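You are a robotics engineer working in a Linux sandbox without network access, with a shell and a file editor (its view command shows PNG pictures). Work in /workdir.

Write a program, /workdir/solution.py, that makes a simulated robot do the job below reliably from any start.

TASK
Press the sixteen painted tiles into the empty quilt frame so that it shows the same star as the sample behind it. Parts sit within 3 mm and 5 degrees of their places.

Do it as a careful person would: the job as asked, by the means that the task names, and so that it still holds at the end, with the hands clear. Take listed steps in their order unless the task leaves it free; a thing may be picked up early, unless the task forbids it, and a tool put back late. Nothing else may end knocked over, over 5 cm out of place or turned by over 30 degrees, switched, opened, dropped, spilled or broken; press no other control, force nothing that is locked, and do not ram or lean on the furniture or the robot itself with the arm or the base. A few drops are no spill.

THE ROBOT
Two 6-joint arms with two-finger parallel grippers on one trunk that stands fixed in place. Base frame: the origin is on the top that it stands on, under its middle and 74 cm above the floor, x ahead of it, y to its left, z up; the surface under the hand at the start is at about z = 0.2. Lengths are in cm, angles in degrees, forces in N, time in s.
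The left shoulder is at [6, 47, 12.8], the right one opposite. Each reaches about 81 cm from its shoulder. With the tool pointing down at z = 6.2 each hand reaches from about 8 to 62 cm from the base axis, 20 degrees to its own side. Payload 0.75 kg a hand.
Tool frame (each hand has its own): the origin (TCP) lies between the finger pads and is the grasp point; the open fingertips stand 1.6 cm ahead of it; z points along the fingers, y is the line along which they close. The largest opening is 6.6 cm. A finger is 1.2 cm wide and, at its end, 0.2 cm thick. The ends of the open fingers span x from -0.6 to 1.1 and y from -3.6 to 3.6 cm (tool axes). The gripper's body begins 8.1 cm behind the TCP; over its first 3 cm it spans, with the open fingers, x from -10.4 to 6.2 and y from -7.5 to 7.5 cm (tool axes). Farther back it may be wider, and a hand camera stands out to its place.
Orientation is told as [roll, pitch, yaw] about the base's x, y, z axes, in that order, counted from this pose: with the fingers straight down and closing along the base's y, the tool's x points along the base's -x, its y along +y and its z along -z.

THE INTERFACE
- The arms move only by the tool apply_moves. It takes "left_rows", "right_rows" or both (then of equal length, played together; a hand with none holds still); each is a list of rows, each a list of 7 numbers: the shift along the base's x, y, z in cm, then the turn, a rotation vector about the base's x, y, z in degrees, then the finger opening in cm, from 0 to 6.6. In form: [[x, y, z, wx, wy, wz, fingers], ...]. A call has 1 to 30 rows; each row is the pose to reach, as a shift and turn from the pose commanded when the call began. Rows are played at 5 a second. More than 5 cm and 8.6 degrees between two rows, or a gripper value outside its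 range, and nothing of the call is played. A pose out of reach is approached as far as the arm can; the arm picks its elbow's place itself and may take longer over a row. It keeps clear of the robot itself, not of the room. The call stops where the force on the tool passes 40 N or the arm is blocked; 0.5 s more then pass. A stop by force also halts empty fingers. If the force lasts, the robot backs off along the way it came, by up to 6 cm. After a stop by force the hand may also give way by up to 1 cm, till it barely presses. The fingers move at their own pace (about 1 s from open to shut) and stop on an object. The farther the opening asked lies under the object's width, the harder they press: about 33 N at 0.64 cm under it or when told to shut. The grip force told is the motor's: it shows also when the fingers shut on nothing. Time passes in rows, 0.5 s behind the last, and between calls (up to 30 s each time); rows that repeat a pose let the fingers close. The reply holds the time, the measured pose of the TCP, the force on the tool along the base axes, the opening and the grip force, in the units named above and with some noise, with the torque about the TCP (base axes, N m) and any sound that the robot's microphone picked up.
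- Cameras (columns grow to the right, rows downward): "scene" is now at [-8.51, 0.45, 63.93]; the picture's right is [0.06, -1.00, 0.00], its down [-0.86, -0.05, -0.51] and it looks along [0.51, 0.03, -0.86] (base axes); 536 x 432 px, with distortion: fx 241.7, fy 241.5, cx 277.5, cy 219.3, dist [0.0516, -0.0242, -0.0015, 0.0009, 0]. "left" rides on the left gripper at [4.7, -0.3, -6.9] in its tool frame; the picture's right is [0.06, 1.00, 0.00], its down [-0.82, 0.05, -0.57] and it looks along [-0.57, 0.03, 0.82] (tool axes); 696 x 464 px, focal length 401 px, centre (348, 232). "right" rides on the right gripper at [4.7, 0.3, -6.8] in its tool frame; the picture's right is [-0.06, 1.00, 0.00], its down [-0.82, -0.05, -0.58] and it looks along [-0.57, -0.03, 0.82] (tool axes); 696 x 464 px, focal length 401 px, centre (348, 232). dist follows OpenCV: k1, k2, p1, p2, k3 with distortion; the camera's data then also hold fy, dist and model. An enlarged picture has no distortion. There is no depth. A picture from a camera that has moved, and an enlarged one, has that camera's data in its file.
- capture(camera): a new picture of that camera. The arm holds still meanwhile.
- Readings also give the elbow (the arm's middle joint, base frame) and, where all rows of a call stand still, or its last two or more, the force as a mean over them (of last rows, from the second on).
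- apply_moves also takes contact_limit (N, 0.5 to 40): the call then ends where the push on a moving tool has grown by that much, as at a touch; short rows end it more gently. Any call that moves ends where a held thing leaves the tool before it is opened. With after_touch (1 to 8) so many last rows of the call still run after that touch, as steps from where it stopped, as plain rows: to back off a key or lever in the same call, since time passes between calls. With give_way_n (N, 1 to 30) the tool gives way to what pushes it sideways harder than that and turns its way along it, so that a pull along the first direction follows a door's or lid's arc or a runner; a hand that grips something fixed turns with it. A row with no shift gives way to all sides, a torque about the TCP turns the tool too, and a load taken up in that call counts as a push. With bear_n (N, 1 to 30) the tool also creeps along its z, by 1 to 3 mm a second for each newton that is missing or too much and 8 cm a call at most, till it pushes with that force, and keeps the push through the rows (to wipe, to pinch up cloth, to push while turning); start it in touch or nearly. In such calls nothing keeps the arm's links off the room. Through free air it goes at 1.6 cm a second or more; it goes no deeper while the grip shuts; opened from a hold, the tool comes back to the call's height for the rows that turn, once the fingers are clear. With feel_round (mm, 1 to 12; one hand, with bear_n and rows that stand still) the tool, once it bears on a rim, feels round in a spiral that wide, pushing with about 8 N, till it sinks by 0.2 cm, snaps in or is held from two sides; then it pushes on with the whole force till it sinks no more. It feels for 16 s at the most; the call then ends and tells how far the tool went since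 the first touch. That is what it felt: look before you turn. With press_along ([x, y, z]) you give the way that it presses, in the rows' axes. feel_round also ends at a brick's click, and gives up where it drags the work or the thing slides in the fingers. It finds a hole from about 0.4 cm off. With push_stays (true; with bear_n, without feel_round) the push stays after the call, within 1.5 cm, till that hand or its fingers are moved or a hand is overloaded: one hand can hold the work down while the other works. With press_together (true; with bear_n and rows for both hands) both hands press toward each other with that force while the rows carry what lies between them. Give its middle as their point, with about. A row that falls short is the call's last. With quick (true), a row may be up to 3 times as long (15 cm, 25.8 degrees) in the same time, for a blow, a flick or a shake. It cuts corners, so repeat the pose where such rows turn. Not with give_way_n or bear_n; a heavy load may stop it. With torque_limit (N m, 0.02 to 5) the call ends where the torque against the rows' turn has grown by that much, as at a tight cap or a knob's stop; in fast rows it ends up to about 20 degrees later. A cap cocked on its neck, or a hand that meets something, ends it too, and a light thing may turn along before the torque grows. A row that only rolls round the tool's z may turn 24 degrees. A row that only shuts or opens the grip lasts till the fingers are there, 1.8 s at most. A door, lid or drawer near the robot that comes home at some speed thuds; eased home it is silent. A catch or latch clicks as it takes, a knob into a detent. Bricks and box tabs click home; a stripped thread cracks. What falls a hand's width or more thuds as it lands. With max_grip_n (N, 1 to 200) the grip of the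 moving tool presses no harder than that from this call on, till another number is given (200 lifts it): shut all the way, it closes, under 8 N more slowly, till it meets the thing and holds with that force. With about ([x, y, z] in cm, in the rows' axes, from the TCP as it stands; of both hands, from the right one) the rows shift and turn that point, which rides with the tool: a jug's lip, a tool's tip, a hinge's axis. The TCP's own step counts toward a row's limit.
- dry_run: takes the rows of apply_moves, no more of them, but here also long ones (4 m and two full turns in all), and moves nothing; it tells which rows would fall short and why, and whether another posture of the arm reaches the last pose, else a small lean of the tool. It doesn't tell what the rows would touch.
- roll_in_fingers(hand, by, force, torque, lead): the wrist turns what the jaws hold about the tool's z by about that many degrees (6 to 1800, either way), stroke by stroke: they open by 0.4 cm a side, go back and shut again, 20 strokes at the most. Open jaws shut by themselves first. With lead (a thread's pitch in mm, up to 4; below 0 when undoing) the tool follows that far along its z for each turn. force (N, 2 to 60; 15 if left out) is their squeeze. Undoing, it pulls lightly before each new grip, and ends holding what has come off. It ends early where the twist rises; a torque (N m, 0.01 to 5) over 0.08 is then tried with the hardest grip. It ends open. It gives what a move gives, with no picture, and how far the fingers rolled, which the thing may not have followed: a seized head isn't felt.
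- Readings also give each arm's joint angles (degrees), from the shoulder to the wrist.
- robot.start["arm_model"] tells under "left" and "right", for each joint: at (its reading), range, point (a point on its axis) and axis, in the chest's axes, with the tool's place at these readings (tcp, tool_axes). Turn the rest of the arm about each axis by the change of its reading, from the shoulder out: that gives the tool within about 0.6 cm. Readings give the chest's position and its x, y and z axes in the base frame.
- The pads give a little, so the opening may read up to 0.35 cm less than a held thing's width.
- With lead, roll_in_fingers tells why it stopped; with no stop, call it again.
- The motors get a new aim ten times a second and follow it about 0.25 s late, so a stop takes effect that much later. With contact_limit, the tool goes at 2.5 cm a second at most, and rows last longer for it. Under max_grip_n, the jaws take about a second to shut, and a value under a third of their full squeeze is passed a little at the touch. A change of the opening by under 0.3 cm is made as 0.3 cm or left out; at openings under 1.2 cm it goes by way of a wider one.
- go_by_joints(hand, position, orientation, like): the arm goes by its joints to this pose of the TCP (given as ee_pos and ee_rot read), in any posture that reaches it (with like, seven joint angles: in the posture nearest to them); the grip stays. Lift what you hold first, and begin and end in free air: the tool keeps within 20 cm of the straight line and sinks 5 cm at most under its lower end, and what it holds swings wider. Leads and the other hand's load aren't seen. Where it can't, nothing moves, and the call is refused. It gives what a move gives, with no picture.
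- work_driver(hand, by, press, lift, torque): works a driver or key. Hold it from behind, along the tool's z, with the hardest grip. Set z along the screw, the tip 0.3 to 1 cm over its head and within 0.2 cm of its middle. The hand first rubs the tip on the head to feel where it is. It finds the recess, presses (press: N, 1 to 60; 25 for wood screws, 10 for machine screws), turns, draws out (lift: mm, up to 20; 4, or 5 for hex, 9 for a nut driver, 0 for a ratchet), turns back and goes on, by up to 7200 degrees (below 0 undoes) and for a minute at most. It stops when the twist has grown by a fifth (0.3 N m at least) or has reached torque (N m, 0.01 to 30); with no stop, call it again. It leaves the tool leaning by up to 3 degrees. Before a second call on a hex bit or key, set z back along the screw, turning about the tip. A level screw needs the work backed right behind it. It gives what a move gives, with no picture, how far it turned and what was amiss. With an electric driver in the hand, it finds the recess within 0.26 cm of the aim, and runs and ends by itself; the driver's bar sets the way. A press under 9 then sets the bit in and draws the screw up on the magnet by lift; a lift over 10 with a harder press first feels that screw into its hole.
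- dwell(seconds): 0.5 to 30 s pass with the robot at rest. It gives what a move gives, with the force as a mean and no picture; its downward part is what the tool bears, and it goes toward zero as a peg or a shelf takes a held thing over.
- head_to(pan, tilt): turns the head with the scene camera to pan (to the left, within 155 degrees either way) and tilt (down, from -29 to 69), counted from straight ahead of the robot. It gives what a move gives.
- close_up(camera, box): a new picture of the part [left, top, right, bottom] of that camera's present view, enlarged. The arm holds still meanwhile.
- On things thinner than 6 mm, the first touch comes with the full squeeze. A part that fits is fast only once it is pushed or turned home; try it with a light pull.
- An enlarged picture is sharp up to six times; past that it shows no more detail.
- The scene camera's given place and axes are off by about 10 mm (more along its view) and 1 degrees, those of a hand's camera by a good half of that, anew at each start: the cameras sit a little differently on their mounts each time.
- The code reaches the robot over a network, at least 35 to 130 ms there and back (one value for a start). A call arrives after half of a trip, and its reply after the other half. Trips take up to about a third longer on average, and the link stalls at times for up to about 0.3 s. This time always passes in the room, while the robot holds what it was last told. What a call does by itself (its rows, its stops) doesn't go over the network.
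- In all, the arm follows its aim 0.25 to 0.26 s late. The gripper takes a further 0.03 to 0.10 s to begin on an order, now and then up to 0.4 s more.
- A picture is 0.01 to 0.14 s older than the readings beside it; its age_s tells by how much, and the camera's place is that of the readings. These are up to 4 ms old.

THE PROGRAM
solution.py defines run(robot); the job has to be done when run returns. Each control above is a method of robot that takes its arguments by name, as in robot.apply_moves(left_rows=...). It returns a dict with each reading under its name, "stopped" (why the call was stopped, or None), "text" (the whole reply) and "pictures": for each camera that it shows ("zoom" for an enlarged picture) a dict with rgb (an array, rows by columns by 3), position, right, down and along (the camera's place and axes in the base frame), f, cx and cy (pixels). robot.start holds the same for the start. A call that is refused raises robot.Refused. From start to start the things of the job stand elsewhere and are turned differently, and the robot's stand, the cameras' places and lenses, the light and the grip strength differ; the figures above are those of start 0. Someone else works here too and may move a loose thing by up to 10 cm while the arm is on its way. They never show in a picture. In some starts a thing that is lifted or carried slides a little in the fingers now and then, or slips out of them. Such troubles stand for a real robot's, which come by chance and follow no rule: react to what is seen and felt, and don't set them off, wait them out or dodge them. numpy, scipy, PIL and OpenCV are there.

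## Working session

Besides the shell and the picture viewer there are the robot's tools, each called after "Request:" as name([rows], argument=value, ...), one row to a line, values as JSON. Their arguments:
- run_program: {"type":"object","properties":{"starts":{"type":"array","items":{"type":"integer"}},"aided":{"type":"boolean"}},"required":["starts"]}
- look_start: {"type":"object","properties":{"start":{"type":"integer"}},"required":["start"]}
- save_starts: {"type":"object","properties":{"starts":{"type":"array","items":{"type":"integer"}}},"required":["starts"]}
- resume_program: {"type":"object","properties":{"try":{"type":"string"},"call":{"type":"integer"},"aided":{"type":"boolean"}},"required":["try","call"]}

Start 0 reads:
time: 0.0
left_ee_pos: [40.01, 31.75, 23.44]
left_ee_rot: [0.5, 1.0, -0.3]
left_contact_force: [-0.1, 0.6, 0.2]
left_wrist_torque: [0.04, -0.02, 0.01]
left_grip_width: 6.6
left_grasp_force: 0.0
left_joint angles: [24.1, 3.3, 0.0, 84.8, 0.0, 93.1, 23.8]
left_elbow: [12.99, 43.91, 42.42]
right_ee_pos: [34.73, -4.92, 20.81]
right_ee_rot: [-1.2, 0.9, 0.5]
right_contact_force: [-1.2, -1.0, -0.8]
right_wrist_torque: [0.08, -0.07, -0.01]
right_grip_width: 6.6
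right_grasp_force: 0.1
right_joint angles: [55.7, 35.6, 0.0, 40.7, 0.1, 105.1, 55.1]
right_elbow: [18.6, -28.6, 33.71]
chest position: [0.01, 0.0, 12.79]
chest axes: [[1.0, -0.0004, 0.0], [0.0004, 1.0, 0.0], [0.0, 0.0, 1.0]]
head pan, tilt: [3.5, 59.4]
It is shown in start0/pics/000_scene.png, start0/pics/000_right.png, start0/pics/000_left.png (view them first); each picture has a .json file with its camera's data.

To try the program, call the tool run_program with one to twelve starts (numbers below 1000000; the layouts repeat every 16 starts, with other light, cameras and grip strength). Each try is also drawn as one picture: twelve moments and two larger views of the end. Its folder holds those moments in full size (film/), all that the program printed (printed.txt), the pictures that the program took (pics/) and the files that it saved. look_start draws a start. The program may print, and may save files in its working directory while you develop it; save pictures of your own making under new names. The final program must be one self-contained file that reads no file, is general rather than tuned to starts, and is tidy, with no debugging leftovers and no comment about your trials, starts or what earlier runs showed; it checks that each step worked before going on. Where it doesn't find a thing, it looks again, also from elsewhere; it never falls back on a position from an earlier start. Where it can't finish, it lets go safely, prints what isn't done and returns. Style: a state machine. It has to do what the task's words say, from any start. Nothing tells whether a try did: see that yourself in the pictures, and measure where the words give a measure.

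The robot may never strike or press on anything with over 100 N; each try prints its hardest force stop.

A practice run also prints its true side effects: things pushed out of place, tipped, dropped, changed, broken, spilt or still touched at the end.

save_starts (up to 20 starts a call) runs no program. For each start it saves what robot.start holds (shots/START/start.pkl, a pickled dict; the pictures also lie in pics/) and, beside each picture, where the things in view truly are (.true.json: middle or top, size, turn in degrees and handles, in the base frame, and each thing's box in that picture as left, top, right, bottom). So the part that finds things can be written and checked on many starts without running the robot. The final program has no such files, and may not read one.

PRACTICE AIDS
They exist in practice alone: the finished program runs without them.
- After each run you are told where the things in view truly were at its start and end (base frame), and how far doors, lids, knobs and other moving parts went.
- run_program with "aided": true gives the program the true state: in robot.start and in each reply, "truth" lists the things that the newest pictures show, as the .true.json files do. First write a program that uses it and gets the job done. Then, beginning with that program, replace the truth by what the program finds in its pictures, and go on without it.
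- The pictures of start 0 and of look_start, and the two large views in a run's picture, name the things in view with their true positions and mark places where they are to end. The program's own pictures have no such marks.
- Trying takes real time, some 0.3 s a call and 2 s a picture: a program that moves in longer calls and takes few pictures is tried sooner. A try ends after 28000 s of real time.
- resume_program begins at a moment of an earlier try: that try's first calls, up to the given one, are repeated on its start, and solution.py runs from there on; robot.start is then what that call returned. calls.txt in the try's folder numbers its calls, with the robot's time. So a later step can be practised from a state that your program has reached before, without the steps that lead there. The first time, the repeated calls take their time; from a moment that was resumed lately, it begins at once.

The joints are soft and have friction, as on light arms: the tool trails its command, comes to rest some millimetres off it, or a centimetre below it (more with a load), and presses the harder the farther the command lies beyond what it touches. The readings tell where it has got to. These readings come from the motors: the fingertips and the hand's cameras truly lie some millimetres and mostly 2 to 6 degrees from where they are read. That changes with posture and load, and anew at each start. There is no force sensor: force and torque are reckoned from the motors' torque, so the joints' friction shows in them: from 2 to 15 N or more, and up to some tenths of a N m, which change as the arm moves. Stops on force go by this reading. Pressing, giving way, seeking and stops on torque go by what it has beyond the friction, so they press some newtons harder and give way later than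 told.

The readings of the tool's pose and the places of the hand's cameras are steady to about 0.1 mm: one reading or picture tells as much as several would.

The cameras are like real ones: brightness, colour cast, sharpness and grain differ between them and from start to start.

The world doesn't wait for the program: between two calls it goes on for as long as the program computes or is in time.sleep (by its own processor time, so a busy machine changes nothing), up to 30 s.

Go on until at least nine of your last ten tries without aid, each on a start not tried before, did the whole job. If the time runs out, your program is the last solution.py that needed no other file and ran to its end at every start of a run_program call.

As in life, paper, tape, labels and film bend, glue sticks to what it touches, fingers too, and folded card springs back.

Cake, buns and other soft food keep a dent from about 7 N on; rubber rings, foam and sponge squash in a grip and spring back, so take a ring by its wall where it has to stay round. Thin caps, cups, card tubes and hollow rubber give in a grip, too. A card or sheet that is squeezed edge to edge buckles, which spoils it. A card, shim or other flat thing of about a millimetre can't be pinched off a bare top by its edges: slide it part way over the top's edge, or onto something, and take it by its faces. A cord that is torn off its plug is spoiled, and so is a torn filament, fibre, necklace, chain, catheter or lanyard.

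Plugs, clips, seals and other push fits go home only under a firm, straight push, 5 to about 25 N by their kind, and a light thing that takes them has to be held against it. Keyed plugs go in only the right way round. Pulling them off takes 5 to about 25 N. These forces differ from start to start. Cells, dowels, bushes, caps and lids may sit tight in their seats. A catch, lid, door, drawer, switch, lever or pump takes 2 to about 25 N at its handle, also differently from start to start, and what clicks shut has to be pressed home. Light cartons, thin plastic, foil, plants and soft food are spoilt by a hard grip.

```bash
cd /workdir; ls -laR . | head -50; for f in start0/pics/*.json; do echo $f; cat $f; echo; done; nproc; free -g; python3 -V
```

```text
.:
total 16
drwxr-xr-x  4 agent agent 4096 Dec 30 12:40 .
drwxr-xr-x 22 root  root  4096 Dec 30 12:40 ..
drwxr-xr-x  2 agent agent 4096 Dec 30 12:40 pics
drwxr-xr-x  3 agent agent 4096 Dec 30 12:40 start0

./pics:
total 8
drwxr-xr-x 2 agent agent 4096 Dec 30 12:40 .
drwxr-xr-x 4 agent agent 4096 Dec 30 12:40 ..

./start0:
total 12
drwxr-xr-x 3 agent agent 4096 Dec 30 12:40 .
drwxr-xr-x 4 agent agent 4096 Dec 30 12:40 ..
drwxr-xr-x 2 agent agent 4096 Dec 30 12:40 pics

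./start0/pics:
total 1192
drwxr-xr-x 2 agent agent   4096 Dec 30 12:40 .
drwxr-xr-x 3 agent agent   4096 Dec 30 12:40 ..
-rw-r--r-- 1 agent agent    194 Jan  1  1970 000_left.json
-rw-r--r-- 1 agent agent 362410 Jan  1  1970 000_left.png
-rw-r--r-- 1 agent agent    195 Jan  1  1970 000_right.json
-rw-r--r-- 1 agent agent 440544 Jan  1  1970 000_right.png
-rw-r--r-- 1 agent agent    273 Jan  1  1970 000_scene.json
-rw-r--r-- 1 agent agent 392185 Jan  1  1970 000_scene.png
start0/pics/000_left.json
{"position": [35.29, 31.46, 30.33], "right": [-0.0547, 0.9984, 0.009], "down": [0.8266, 0.0401, 0.5613], "along": [0.5601, 0.0381, -0.8275], "f": 400.9, "cx": 348.0, "cy": 232.0, "age_s": 0.091}
start0/pics/000_right.json
{"position": [30.09, -4.51, 27.75], "right": [0.0511, 0.9985, -0.0217], "down": [0.8252, -0.03, 0.5641], "along": [0.5625, -0.0467, -0.8255], "f": 400.9, "cx": 348.0, "cy": 232.0, "age_s": 0.082}
start0/pics/000_scene.json
{"position": [-8.51, 0.45, 63.93], "right": [0.0602, -0.9982, 0.0], "down": [-0.8589, -0.0518, -0.5096], "along": [0.5086, 0.0307, -0.8604], "f": 241.7, "cx": 277.5, "cy": 219.3, "fy": 241.5, "dist": [0.0516, -0.0242, -0.0015, 0.0009, 0], "model": "radial", "age_s": 0.073}
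2
               total        used        free      shared  buff/cache   available
Mem:               3           0           3           0           0           3
Swap:              0           0           0
Python 3.13.15
```

View /workdir/start0/pics/000_scene.png

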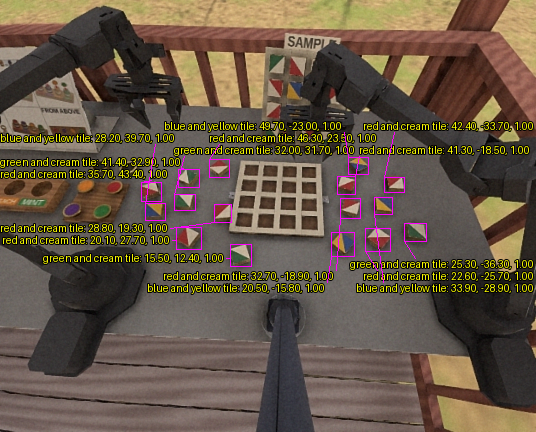

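View /workdir/start0/pics/000_right.png

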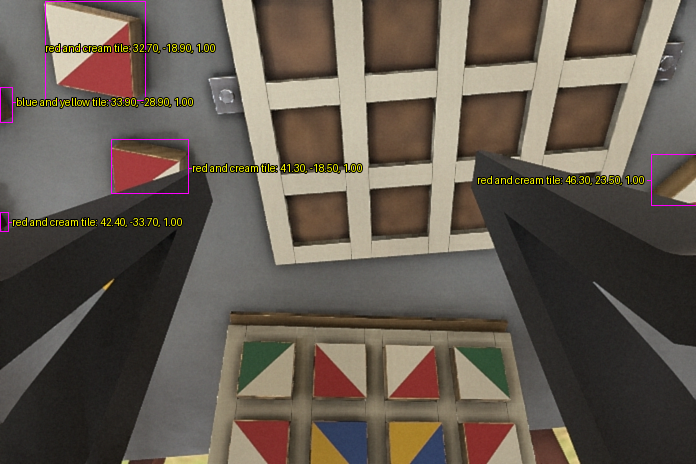

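View /workdir/start0/pics/000_left.png

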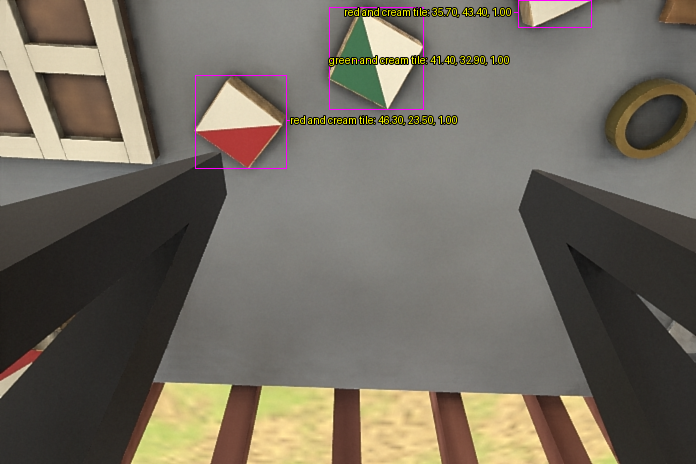

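Request:
save_starts(starts=[0,1,2,3,4,5,6,7,8,9,10,11,12,13,14,15])

```text
shots/0: start.pkl, pics/000_scene.true.json, pics/000_right.true.json, pics/000_left.true.json
shots/1: start.pkl, pics/000_scene.true.json, pics/000_right.true.json, pics/000_left.true.json
shots/2: start.pkl, pics/000_scene.true.json, pics/000_right.true.json, pics/000_left.true.json
shots/3: start.pkl, pics/000_scene.true.json, pics/000_right.true.json, pics/000_left.true.json
shots/4: start.pkl, pics/000_scene.true.json, pics/000_right.true.json, pics/000_left.true.json
shots/5: start.pkl, pics/000_scene.true.json, pics/000_right.true.json, pics/000_left.true.json
shots/6: start.pkl, pics/000_scene.true.json, pics/000_right.true.json, pics/000_left.true.json
shots/7: start.pkl, pics/000_scene.true.json, pics/000_right.true.json, pics/000_left.true.json
shots/8: start.pkl, pics/000_scene.true.json, pics/000_right.true.json, pics/000_left.true.json
shots/9: start.pkl, pics/000_scene.true.json, pics/000_right.true.json, pics/000_left.true.json
shots/10: start.pkl, pics/000_scene.true.json, pics/000_right.true.json, pics/000_left.true.json
shots/11: start.pkl, pics/000_scene.true.json, pics/000_right.true.json, pics/000_left.true.json
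shots/12: start.pkl, pics/000_scene.true.json, pics/000_right.true.json, pics/000_left.true.json
shots/13: start.pkl, pics/000_scene.true.json, pics/000_right.true.json, pics/000_left.true.json
shots/14: start.pkl, pics/000_scene.true.json, pics/000_right.true.json, pics/000_left.true.json
shots/15: start.pkl, pics/000_scene.true.json, pics/000_right.true.json, pics/000_left.true.json
```

Request:
look_start(start=1)

```text
time: 0.0
left_ee_pos: [39.96, 42.75, 27.86]
left_ee_rot: [0.2, 1.2, -0.1]
left_contact_force: [-0.9, 0.1, -0.4]
left_wrist_torque: [-0.02, -0.04, 0.0]
left_grip_width: 6.59
left_grasp_force: 0.2
left_joint angles: [7.1, -1.7, 0.0, 82.4, 0.0, 100.6, 7.0]
left_elbow: [11.01, 46.4, 42.98]
right_ee_pos: [28.67, -1.25, 20.88]
right_ee_rot: [-1.2, 0.6, 0.4]
right_contact_force: [-0.8, -1.9, -1.9]
right_wrist_torque: [0.04, 0.03, -0.04]
right_grip_width: 6.59
right_grasp_force: 0.1
right_joint angles: [63.6, 36.0, 0.0, 40.0, 0.0, 105.4, 63.1]
right_elbow: [15.98, -26.89, 33.6]
chest position: [-0.01, 0.0, 12.82]
chest axes: [[1.0, -0.0004, 0.0], [0.0004, 1.0, 0.0], [0.0, 0.0, 1.0]]
head pan, tilt: [0.0, 67.2]
pictures: runs/002_start1/pics/000_scene.png, runs/002_start1/pics/000_right.png, runs/002_start1/pics/000_left.png
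```

```bash
cd /workdir; ls shots/0 shots/0/pics; cat shots/0/pics/000_scene.true.json; echo; python3 -c "
import pickle
s=pickle.load(open('shots/0/start.pkl','rb'))
for k,v in s.items():
    if k=='pictures':
        for c,p in v.items(): print(c,{a:(b if a!='rgb' else b.shape) for a,b in p.items()})
    else: print(repr(k),':',repr(v))
"; pip list 2>/dev/null
```

```text
shots/0:
pics
start.pkl

shots/0/pics:
000_left.json
000_left.png
000_left.true.json
000_right.json
000_right.png
000_right.true.json
000_scene.json
000_scene.png
000_scene.true.json
{"time_s": 0.0, "things": [{"name": "green and cream tile", "centre": [15.5, 12.4, 1.0], "size": [4.6, 4.6, 1.9], "yaw": -68.0, "tilt": 0, "foot_top_z": [0.0, 1.9], "box": [230, 244, 251, 266]}, {"name": "green and cream tile", "centre": [25.3, -36.3, 1.0], "size": [4.6, 4.6, 1.9], "yaw": -96.0, "tilt": 0, "foot_top_z": [0.0, 1.9], "box": [404, 223, 426, 241]}, {"name": "green and cream tile", "centre": [41.4, 32.9, 1.0], "size": [4.6, 4.6, 1.9], "yaw": 66.0, "tilt": 0, "foot_top_z": [0.0, 1.9], "box": [178, 169, 199, 187]}, {"name": "green and cream tile", "centre": [32.0, 31.7, 1.0], "size": [4.6, 4.6, 1.9], "yaw": -90.0, "tilt": 0, "foot_top_z": [0.0, 1.9], "box": [174, 194, 195, 210]}, {"name": "red and cream tile", "centre": [22.6, -25.7, 1.0], "size": [4.6, 4.6, 1.9], "yaw": -41.0, "tilt": 0, "foot_top_z": [0.0, 1.9], "box": [365, 228, 390, 251]}, {"name": "red and cream tile", "centre": [41.3, -18.5, 1.0], "size": [4.6, 4.6, 1.9], "yaw": -17.0, "tilt": 0, "foot_top_z": [0.0, 1.9], "box": [337, 176, 355, 194]}, {"name": "red and cream tile", "centre": [20.1, 27.7, 1.0], "size": [4.6, 4.6, 1.9], "yaw": -114.0, "tilt": 0, "foot_top_z": [0.0, 1.9], "box": [176, 227, 201, 249]}, {"name": "red and cream tile", "centre":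 [28.8, 19.3, 1.0], "size": [4.6, 4.6, 1.9], "yaw": -170.0, "tilt": 0, "foot_top_z": [0.0, 1.9], "box": [214, 204, 231, 222]}, {"name": "red and cream tile", "centre": [35.7, 43.4, 1.0], "size": [4.6, 4.6, 1.9], "yaw": -62.0, "tilt": 0, "foot_top_z": [0.0, 1.9], "box": [141, 182, 161, 201]}, {"name": "red and cream tile", "centre": [46.3, 23.5, 1.0], "size": [4.6, 4.6, 1.9], "yaw": 143.0, "tilt": 0, "foot_top_z": [0.0, 1.9], "box": [209, 159, 229, 177]}, {"name": "red and cream tile", "centre": [42.4, -33.7, 1.0], "size": [4.6, 4.6, 1.9], "yaw": 178.0, "tilt": 0, "foot_top_z": [0.0, 1.9], "box": [384, 177, 404, 192]}, {"name": "red and cream tile", "centre": [32.7, -18.9, 1.0], "size": [4.6, 4.6, 1.9], "yaw": 164.0, "tilt": 0, "foot_top_z": [0.0, 1.9], "box": [340, 198, 360, 218]}, {"name": "blue and yellow tile", "centre": [33.9, -28.9, 1.0], "size": [4.6, 4.6, 1.9], "yaw": 84.0, "tilt": 0, "foot_top_z": [0.0, 1.9], "box": [374, 197, 392, 214]}, {"name": "blue and yellow tile", "centre": [28.2, 39.7, 1.0], "size": [4.6, 4.6, 1.9], "yaw": -81.0, "tilt": 0, "foot_top_z": [0.0, 1.9], "box": [145, 203, 165, 220]}, {"name": "blue and yellow tile", "centre": [49.7, -23.0, 1.0], "size": [4.6, 4.6, 1.9], "yaw": -56.0, "tilt": 0, "foot_top_z": [0.0, 1.9], "box": [348, 157, 368, 174]}, {"name": "blue and yellow tile", "centre": [20.5, -15.8, 1.0], "size": [4.6, 4.6, 1.9], "yaw": 50.0, "tilt": 0, "foot_top_z": [0.0, 1.9], "box": [331, 232, 354, 256]}]}
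'stopped' : None
'text' : 'time: 0.0\nleft_ee_pos: [40.01, 31.75, 23.44]\nleft_ee_rot: [0.5, 1.0, -0.3]\nleft_contact_force: [-0.1, 0.6, 0.2]\nleft_wrist_torque: [0.04, -0.02, 0.01]\nleft_grip_width: 6.6\nleft_grasp_force: 0.0\nleft_joint angles: [24.1, 3.3, 0.0, 84.8, 0.0, 93.1, 23.8]\nleft_elbow: [12.99, 43.91, 42.42]\nright_ee_pos: [34.73, -4.92, 20.81]\nright_ee_rot: [-1.2, 0.9, 0.5]\nright_contact_force: [-1.2, -1.0, -0.8]\nright_wrist_torque: [0.08, -0.07, -0.01]\nright_grip_width: 6.6\nright_grasp_force: 0.1\nright_joint angles: [55.7, 35.6, 0.0, 40.7, 0.1, 105.1, 55.1]\nright_elbow: [18.6, -28.6, 33.71]\nchest position: [0.01, 0.0, 12.79]\nchest axes: [[1.0, -0.0004, 0.0], [0.0004, 1.0, 0.0], [0.0, 0.0, 1.0]]\nhead pan, tilt: [3.5, 59.4]'
'time' : 0.0
'left_ee_pos' : [40.01, 31.75, 23.44]
'left_ee_rot' : [0.5, 1.0, -0.3]
'left_contact_force' : [-0.1, 0.6, 0.2]
'left_wrist_torque' : [0.04, -0.02, 0.01]
'left_grip_width' : 6.6
'left_grasp_force' : 0.0
'left_joint angles' : [24.1, 3.3, 0.0, 84.8, 0.0, 93.1, 23.8]
'left_elbow' : [12.99, 43.91, 42.42]
'right_ee_pos' : [34.73, -4.92, 20.81]
'right_ee_rot' : [-1.2, 0.9, 0.5]
'right_contact_force' : [-1.2, -1.0, -0.8]
'right_wrist_torque' : [0.08, -0.07, -0.01]
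'right_grip_width' : 6.6
'right_grasp_force' : 0.1
'right_joint angles' : [55.7, 35.6, 0.0, 40.7, 0.1, 105.1, 55.1]
'right_elbow' : [18.6, -28.6, 33.71]
'chest position' : [0.01, 0.0, 12.79]
'chest axes' : [[1.0, -0.0004, 0.0], [0.0004, 1.0, 0.0], [0.0, 0.0, 1.0]]
'head pan, tilt' : [3.5, 59.4]
scene {'position': array([-8.51,  0.45, 63.93]), 'right': array([ 0.0602, -0.9982,  0.    ]), 'down': array([-0.8589, -0.0518, -0.5096]), 'along': array([ 0.5086,  0.0307, -0.8604]), 'f': 241.7, 'cx': 277.5, 'cy': 219.3, 'fy': 241.5, 'dist': array([ 0.0516, -0.0242, -0.0015,  0.0009,  0.    ]), 'model': 'radial', 'age_s': 0.073, 'rgb': (432, 536, 3)}
right {'position': array([30.09, -4.51, 27.75]), 'right': array([ 0.0511,  0.9985, -0.0217]), 'down': array([ 0.8252, -0.03  ,  0.5641]), 'along': array([ 0.5625, -0.0467, -0.8255]), 'f': 400.9, 'cx': 348.0, 'cy': 232.0, 'age_s': 0.082, 'rgb': (464, 696, 3)}
left {'position': array([35.29, 31.46, 30.33]), 'right': array([-0.0547,  0.9984,  0.009 ]), 'down': array([0.8266, 0.0401, 0.5613]), 'along': array([ 0.5601,  0.0381, -0.8275]), 'f': 400.9, 'cx': 348.0, 'cy': 232.0, 'age_s': 0.091, 'rgb': (464, 696, 3)}
'arm_model' : {'left': {'at': [24.14, 3.29, 0.0, 84.8, -0.02, 93.08, 23.83], 'range': [[-175.0, 175.0], [-104.0, 70.0], [0.0, 0.0], [2.0, 178.0], [-175.0, 175.0], [-105.0, 126.0], [-175.0, 175.0]], 'point': [[6.0, 47.0, -4.8], [6.0, 47.0, 0.0], [6.0, 47.0, 0.0], [13.0, 43.86, 29.61], [31.24, 35.69, 30.28], [40.36, 31.6, 30.61], [40.17, 31.7, 20.14]], 'axis': [[0.0, 0.0, -1.0], [0.4089, 0.9126, 0.0], [0.0, 0.0, 0.0], [0.4089, 0.9126, 0.0], [-0.9121, 0.4087, -0.0332], [0.4089, 0.9126, 0.0004], [0.0185, -0.0087, 0.9998]], 'slides': [False, False, False, False, False, False, False], 'tcp': [40.0, 31.78, 10.64], 'tool_axes': [[-0.9998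, 0.0044, 0.0178], [0.0045, 1.0, 0.0086], [-0.0177, 0.0087, -0.9998]]}, 'right': {'at': [55.66, 35.64, 0.0, 40.7, 0.08, 105.12, 55.09], 'range': [[-175.0, 175.0], [-104.0, 70.0], [0.0, 0.0], [2.0, 178.0], [-175.0, 175.0], [-105.0, 126.0], [-175.0, 175.0]], 'point': [[6.0, -47.0, -4.8], [6.0, -47.0, 0.0], [6.0, -47.0, 0.0], [18.59, -28.57, 20.92], [29.55, -12.52, 25.64], [35.03, -4.5, 28.0], [34.87, -4.71, 17.53]], 'axis': [[0.0, 0.0, 1.0], [-0.8257, 0.564, 0.0], [0.0, 0.0, 0.0], [-0.8257, 0.564, 0.0], [0.5481, 0.8024, 0.2362], [-0.8259, 0.5638, 0.0014], [-0.0155, -0.0203, -0.9997]], 'slides': [False, False, False, False, False, False, False], 'tcp': [34.73, -4.9, 8.03], 'tool_axes': [[-0.9998, -0.0095, 0.0149], [-0.0098, 0.9997, -0.0201], [-0.0148, -0.0203, -0.9997]]}}
```

View /workdir/runs/002_start1/pics/000_scene.png

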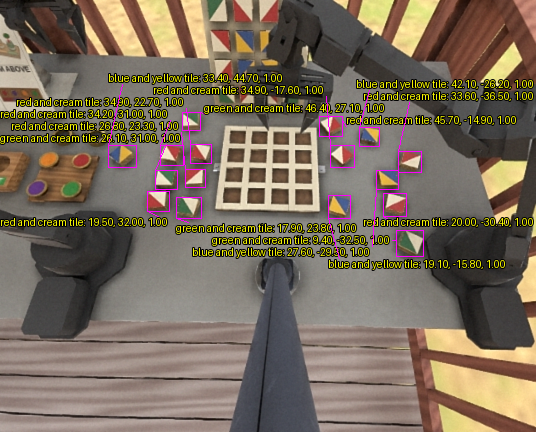

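```bash
cd /workdir; mkdir -p dev; cat > dev/mont.py <<'E'
import pickle, numpy as np, cv2, json
for cam in ['scene','right','left']:
  for g in range(4):
    ims=[]
    for s in range(g*4,g*4+4):
        st=pickle.load(open(f'shots/{s}/start.pkl','rb'))
        im=st['pictures'][cam]['rgb'][:,:,::-1].copy()
        if cam=='scene': im=cv2.resize(im,None,fx=1.6,fy=1.6,interpolation=cv2.INTER_CUBIC)
        cv2.putText(im,str(s),(5,25),0,0.9,(0,255,255),2)
        ims.append(im)
    cv2.imwrite(f'dev/m_{cam}_{g}.png',np.vstack([np.hstack(ims[:2]),np.hstack(ims[2:])]))
for s in range(16):
    st=pickle.load(open(f'shots/{s}/start.pkl','rb'))
    t=json.load(open(f'shots/{s}/pics/000_scene.true.json'))['things']
    c=np.array([x['centre'] for x in t])
    print(s,st['head pan, tilt'],st['pictures']['scene']['position'],st['pictures']['scene']['f'],st['left_ee_pos'],st['right_ee_pos'],len(t),c.min(0),c.max(0),(c[:,1]>0).sum(),set(tuple(x['size']) for x in t))
    from collections import Counter
    print('   ',Counter((x['name'],'L' if x['centre'][1]>0 else 'R') for x in t))
    d=np.linalg.norm(c[:,None]-c[None],axis=2)+np.eye(len(c))*99; print('    mind',d.min())
E
python3 dev/mont.py
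```

```text
0 [3.5, 59.4] [-8.51  0.45 63.93] 241.7 [40.01, 31.75, 23.44] [34.73, -4.92, 20.81] 16 [ 15.5 -36.3   1. ] [49.7 43.4  1. ] 8 {(4.6, 4.6, 1.9)}
    Counter({('red and cream tile', 'R'): 4, ('red and cream tile', 'L'): 4, ('green and cream tile', 'L'): 3, ('blue and yellow tile', 'R'): 3, ('green and cream tile', 'R'): 1, ('blue and yellow tile', 'L'): 1})
    mind 8.36301381082203
1 [0.0, 67.2] [-9.62  0.   62.98] 258.6 [39.96, 42.75, 27.86] [28.67, -1.25, 20.88] 16 [  9.4 -36.5   1. ] [46.4 44.7  1. ] 8 {(4.6, 4.6, 1.9)}
    Counter({('red and cream tile', 'R'): 4, ('red and cream tile', 'L'): 4, ('green and cream tile', 'L'): 3, ('blue and yellow tile', 'R'): 3, ('green and cream tile', 'R'): 1, ('blue and yellow tile', 'L'): 1})
    mind 6.675327707311456
2 [-4.1, 60.0] [-8.6  -0.52 63.85] 235.6 [30.31, 18.29, 25.85] [28.06, -6.34, 25.13] 16 [ 13.7 -42.1   1. ] [51.1 37.   1. ] 8 {(4.6, 4.6, 1.9)}
    Counter({('red and cream tile', 'R'): 4, ('red and cream tile', 'L'): 4, ('green and cream tile', 'L'): 3, ('blue and yellow tile', 'R'): 3, ('green and cream tile', 'R'): 1, ('blue and yellow tile', 'L'): 1})
    mind 7.699999999999999
3 [-1.2, 59.2] [-8.47 -0.15 63.96] 281.9 [33.3, 25.32, 27.44] [34.92, -3.92, 20.87] 16 [ 13.5 -40.3   1. ] [45.2 37.3  1. ] 8 {(4.6, 4.6, 1.9)}
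    Counter({('red and cream tile', 'R'): 4, ('red and cream tile', 'L'): 4, ('green and cream tile', 'L'): 3, ('blue and yellow tile', 'R'): 3, ('green and cream tile', 'R'): 1, ('blue and yellow tile', 'L'): 1})
    mind 7.116881339463233
4 [-0.3, 52.3] [-7.600e+00 -5.000e-02  6.491e+01] 237.4 [31.94, 15.24, 28.43] [34.52, -6.7, 20.91] 16 [ 12.7 -39.9   1. ] [49.8 38.9  1. ] 8 {(4.6, 4.6, 1.9)}
    Counter({('red and cream tile', 'R'): 4, ('red and cream tile', 'L'): 4, ('green and cream tile', 'L'): 3, ('blue and yellow tile', 'R'): 3, ('green and cream tile', 'R'): 1, ('blue and yellow tile', 'L'): 1})
    mind 7.823042886243176
5 [-3.4, 58.9] [-8.45 -0.44 63.99] 250.8 [30.66, 17.72, 27.32] [33.14, -11.8, 23.3] 16 [ 12.2 -38.2   1. ] [47.3 35.4  1. ] 8 {(4.6, 4.6, 1.9)}
    Counter({('red and cream tile', 'R'): 4, ('red and cream tile', 'L'): 4, ('green and cream tile', 'L'): 3, ('blue and yellow tile', 'R'): 3, ('green and cream tile', 'R'): 1, ('blue and yellow tile', 'L'): 1})
    mind 7.4732857566133495
6 [-6.4, 57.9] [-8.35 -0.85 64.12] 225.1 [36.96, 32.01, 23.22] [34.77, -4.84, 20.81] 16 [  7.2 -35.8   1. ] [47.  42.3  1. ] 8 {(4.6, 4.6, 1.9)}
    Counter({('red and cream tile', 'R'): 4, ('red and cream tile', 'L'): 4, ('green and cream tile', 'L'): 3, ('blue and yellow tile', 'R'): 3, ('green and cream tile', 'R'): 1, ('blue and yellow tile', 'L'): 1})
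    mind 7.180529228406496
7 [-5.1, 60.2] [-8.64 -0.65 63.82] 280.2 [32.08, 14.9, 26.28] [33.4, -10.91, 20.99] 16 [ 16.  -40.6   1. ] [51.8 36.3  1. ] 8 {(4.6, 4.6, 1.9)}
    Counter({('red and cream tile', 'R'): 4, ('red and cream tile', 'L'): 4, ('green and cream tile', 'L'): 3, ('blue and yellow tile', 'R'): 3, ('green and cream tile', 'R'): 1, ('blue and yellow tile', 'L'): 1})
    mind 8.414867794564572
8 [2.4, 57.9] [-8.3   0.34 64.14] 246.9 [30.67, 17.59, 26.83] [32.21, -14.27, 21.06] 16 [ 14.8 -38.3   1. ] [51.9 39.5  1. ] 8 {(4.6, 4.6, 1.9)}
    Counter({('red and cream tile', 'R'): 4, ('red and cream tile', 'L'): 4, ('green and cream tile', 'L'): 3, ('blue and yellow tile', 'R'): 3, ('green and cream tile', 'R'): 1, ('blue and yellow tile', 'L'): 1})
    mind 7.782030583337489
9 [0.6, 63.0] [-9.    0.08 63.47] 240.5 [29.88, 18.98, 27.37] [32.93, -12.24, 20.96] 16 [ 13.  -40.1   1. ] [49.9 33.6  1. ] 8 {(4.6, 4.6, 1.9)}
    Counter({('red and cream tile', 'R'): 4, ('red and cream tile', 'L'): 4, ('green and cream tile', 'L'): 3, ('blue and yellow tile', 'R'): 3, ('green and cream tile', 'R'): 1, ('blue and yellow tile', 'L'): 1})
    mind 8.127115109311541
10 [-8.9, 61.9] [-8.93 -1.11 63.6 ] 229.1 [34.78, 6.08, 23.32] [35.15, -22.51, 21.12] 16 [ 11.7 -49.9   1. ] [49.  24.1  1. ] 8 {(4.6, 4.6, 1.9)}
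    Counter({('red and cream tile', 'R'): 4, ('red and cream tile', 'L'): 4, ('green and cream tile', 'L'): 3, ('blue and yellow tile', 'R'): 3, ('green and cream tile', 'R'): 1, ('blue and yellow tile', 'L'): 1})
    mind 8.193900170248599
11 [-1.4, 68.0] [-9.74 -0.15 62.9 ] 251.5 [34.72, 23.21, 23.87] [34.2, -7.79, 20.9] 16 [ 11.5 -42.    1. ] [46.4 39.7  1. ] 8 {(4.6, 4.6, 1.9)}
    Counter({('red and cream tile', 'R'): 4, ('red and cream tile', 'L'): 4, ('green and cream tile', 'L'): 3, ('blue and yellow tile', 'R'): 3, ('green and cream tile', 'R'): 1, ('blue and yellow tile', 'L'): 1})
    mind 7.244308110509932
12 [4.1, 60.0] [-8.59  0.53 63.85] 226.5 [32.58, 39.3, 34.07] [28.69, 0.33, 20.83] 16 [ 12.1 -34.9   1. ] [44.4 42.4  1. ] 8 {(4.6, 4.6, 1.9)}
    Counter({('red and cream tile', 'R'): 4, ('red and cream tile', 'L'): 4, ('green and cream tile', 'L'): 3, ('blue and yellow tile', 'R'): 3, ('green and cream tile', 'R'): 1, ('blue and yellow tile', 'L'): 1})
    mind 7.218032973047434
13 [2.4, 54.7] [-7.9   0.34 64.56] 266.9 [31.99, 15.01, 28.24] [33.92, -9.12, 20.94] 16 [ 14.1 -43.2   1. ] [48.6 38.8  1. ] 8 {(4.6, 4.6, 1.9)}
    Counter({('red and cream tile', 'R'): 4, ('red and cream tile', 'L'): 4, ('green and cream tile', 'L'): 3, ('blue and yellow tile', 'R'): 3, ('green and cream tile', 'R'): 1, ('blue and yellow tile', 'L'): 1})
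    mind 7.414849964766655
14 [1.8, 64.9] [-9.29  0.21 63.24] 243.0 [37.72, 42.68, 28.19] [28.76, -0.87, 23.1] 16 [  9.  -34.1   1. ] [43.1 42.1  1. ] 8 {(4.6, 4.6, 1.9)}
    Counter({('red and cream tile', 'R'): 4, ('red and cream tile', 'L'): 4, ('green and cream tile', 'L'): 3, ('blue and yellow tile', 'R'): 3, ('green and cream tile', 'R'): 1, ('blue and yellow tile', 'L'): 1})
    mind 6.726812023536857
15 [2.6, 51.6] [-7.53  0.39 65.01] 233.7 [37.6, 29.77, 26.49] [28.06, -5.9, 23.48] 16 [ 14.2 -42.2   1. ] [53.6 37.8  1. ] 8 {(4.6, 4.6, 1.9)}
    Counter({('red and cream tile', 'R'): 4, ('red and cream tile', 'L'): 4, ('green and cream tile', 'L'): 3, ('blue and yellow tile', 'R'): 3, ('green and cream tile', 'R'): 1, ('blue and yellow tile', 'L'): 1})
    mind 6.7446274915669004
```

View /workdir/dev/m_scene_0.png

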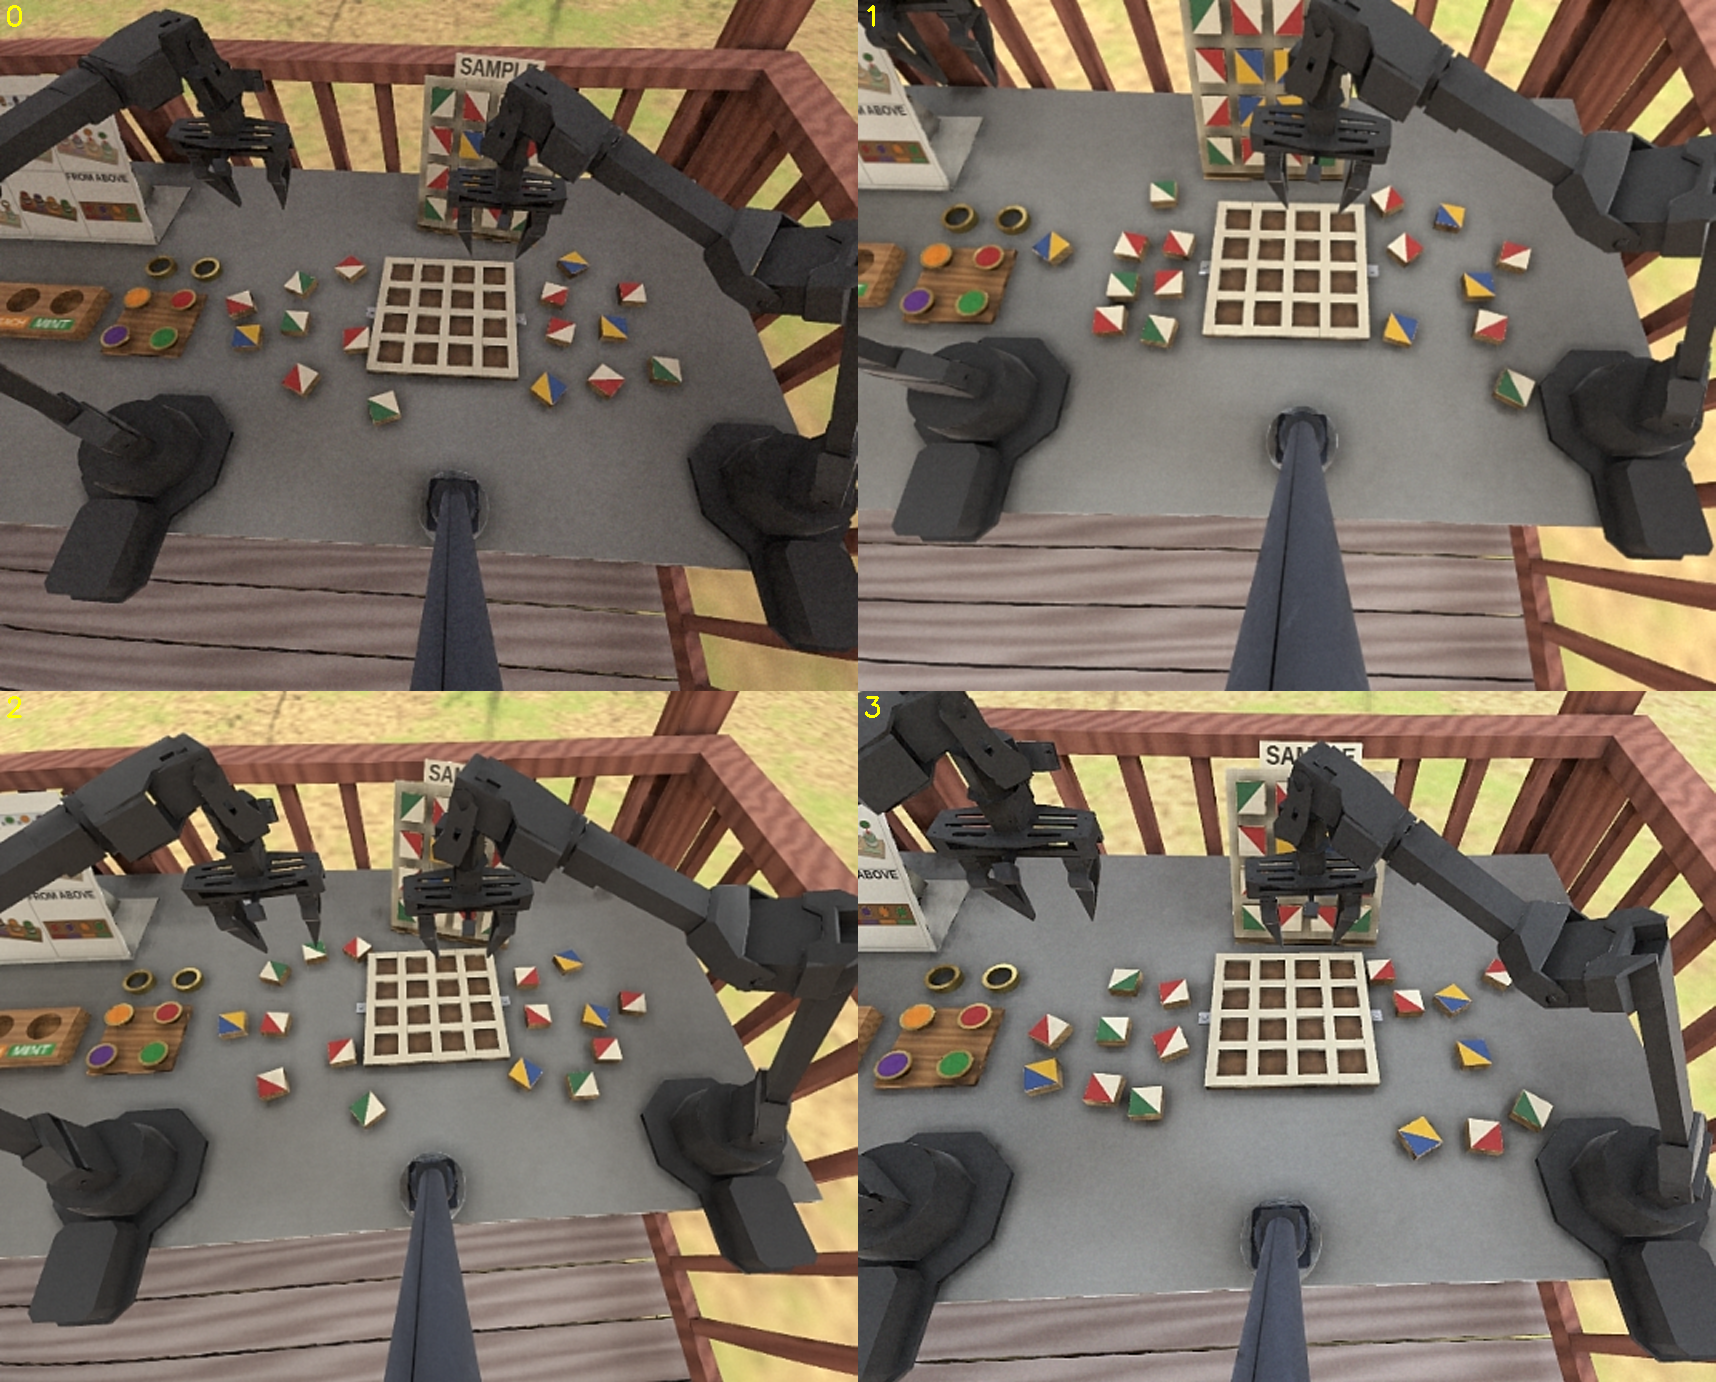

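View /workdir/dev/m_scene_2.png

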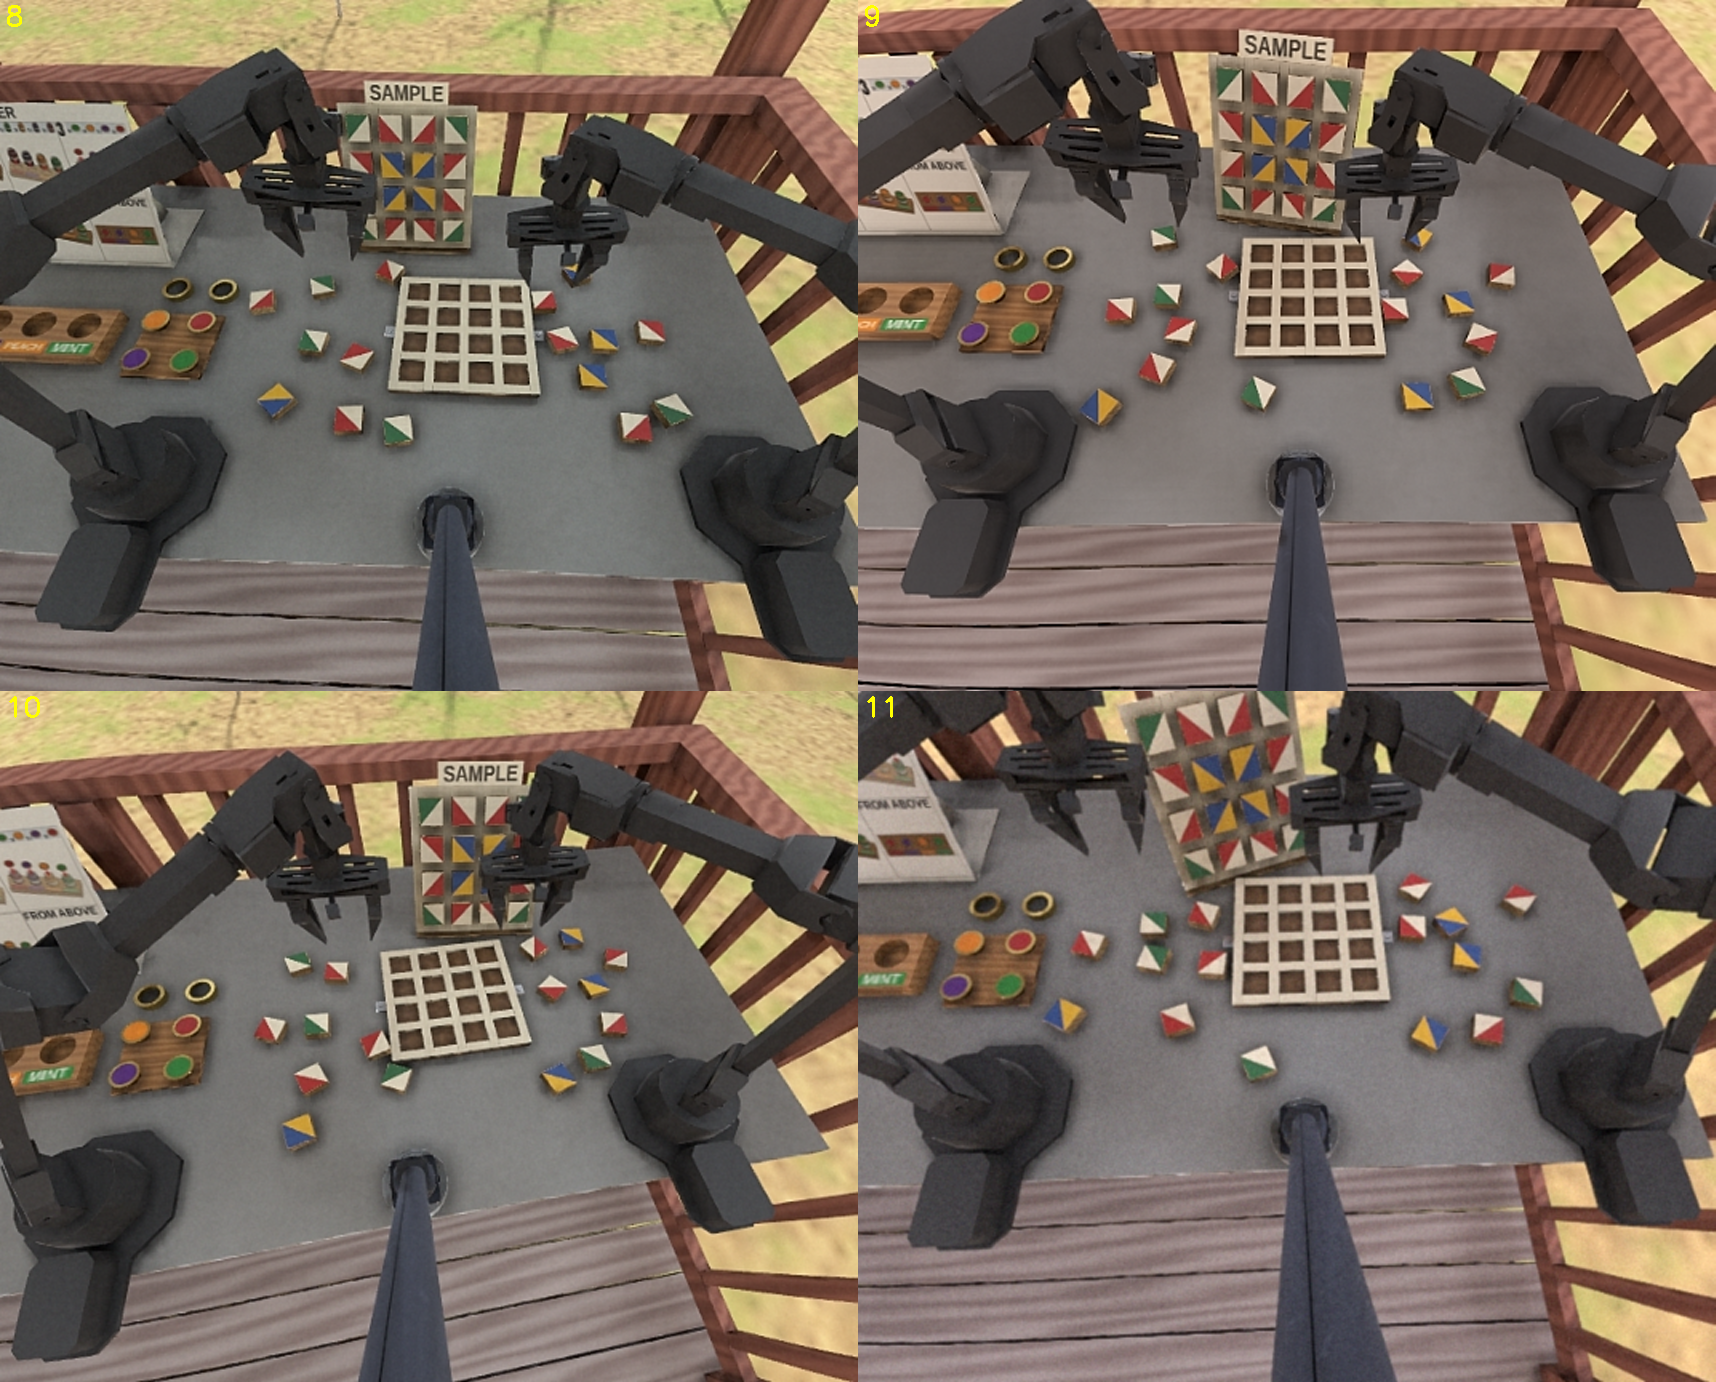

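View /workdir/dev/m_right_1.png

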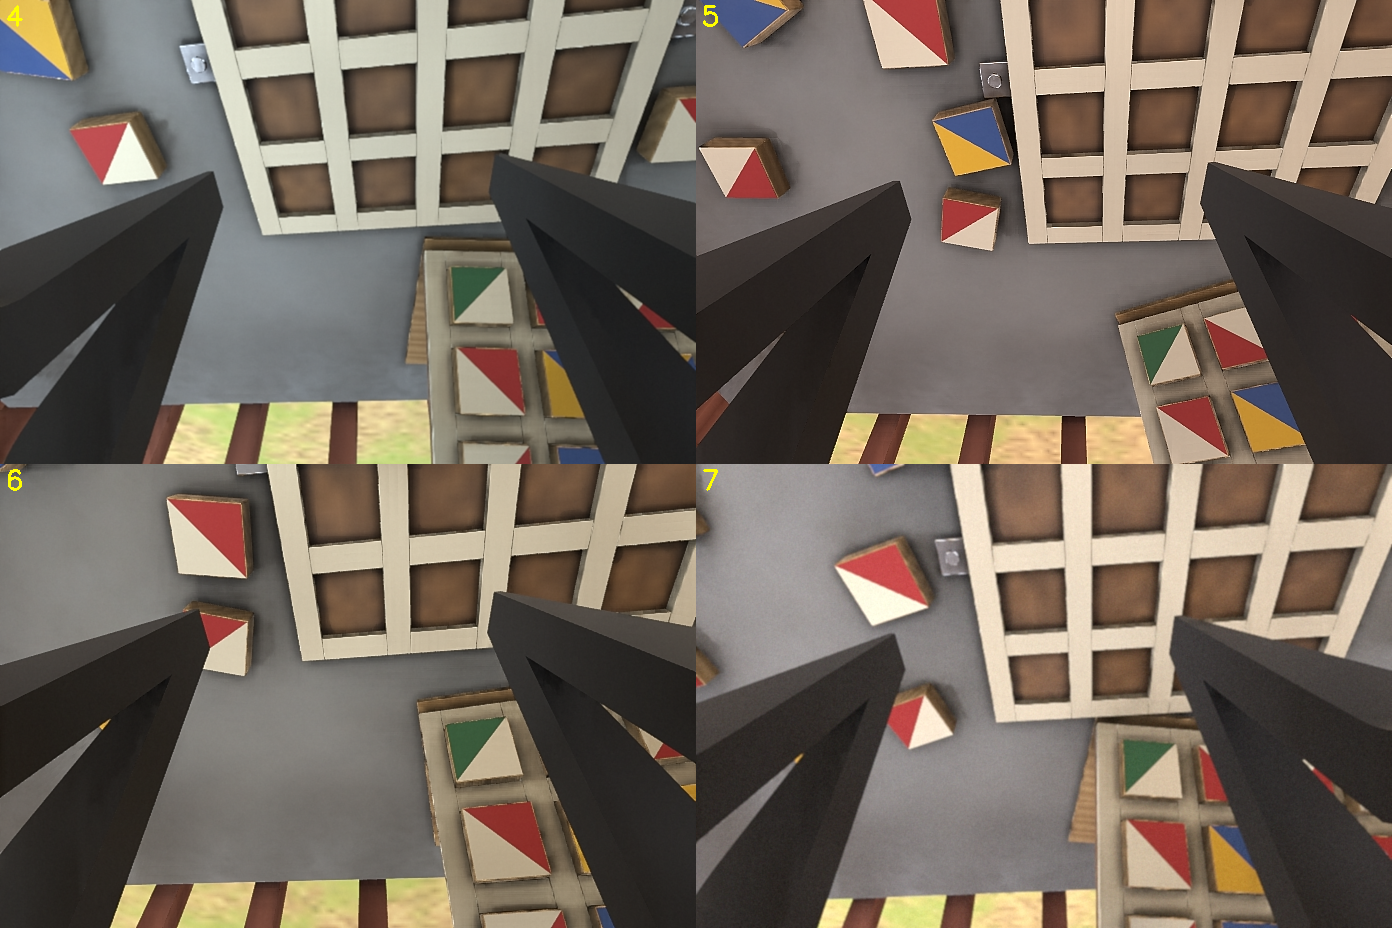

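```bash
cd /workdir; ls; cat > solution.py <<'E'
import numpy as np, pickle
from scipy.spatial.transform import Rotation as Rot
def run(robot):
    log=[]
    def rows(d,w=(0,0,0),g=6.6,n=None,hold=2):
        d=np.array(d,float);w=np.array(w,float)
        n=n or int(max(1,np.ceil(np.linalg.norm(d)/3),np.ceil(np.linalg.norm(w)/7)))
        return [list(d*min(i,n)/n)+list(w*min(i,n)/n)+[g] for i in range(1,n+1+hold)]
    def mv(**k):
        r=robot.apply_moves(**k); print(r['text']); print(list(r['pictures'].keys())); log.append(r); return r
    s=robot.start
    p=np.array(s['right_ee_pos']); q=np.array(s['left_ee_pos'])
    mv(right_rows=rows(np.array([28,-40,22])-p,n=15),left_rows=rows(np.array([28,40,22])-q,n=15))
    r=robot.head_to(pan=0,tilt=52); print(r['text']); log.append(r)
    r=robot.capture(camera='scene'); print(r['text']); log.append(r)
    r=robot.close_up(camera='scene',box=[200,20,360,150]); print(r['text']); log.append(r)
    r=robot.close_up(camera='scene',box=[200,160,360,290]); print(r['text']); log.append(r)
    mv(right_rows=rows([-4,38,-4]))
    r=robot.capture(camera='right'); log.append(r)
    mv(right_rows=rows([6,0,-9]))
    r=robot.capture(camera='right'); log.append(r)
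    r=robot.close_up(camera='right',box=[230,60,470,220]); log.append(r)
    r=robot.dry_run(right_rows=[[0,0,0,0,0,a,6.6] for a in range(20,361,20)]); print(r)
    r=robot.dry_run(right_rows=[[0,0,0,0,0,-a,6.6] for a in range(20,361,20)]); print(r)
    pickle.dump(log,open('log.pkl','wb'))
E
```

```text
dev
pics
runs
shots
start0
```

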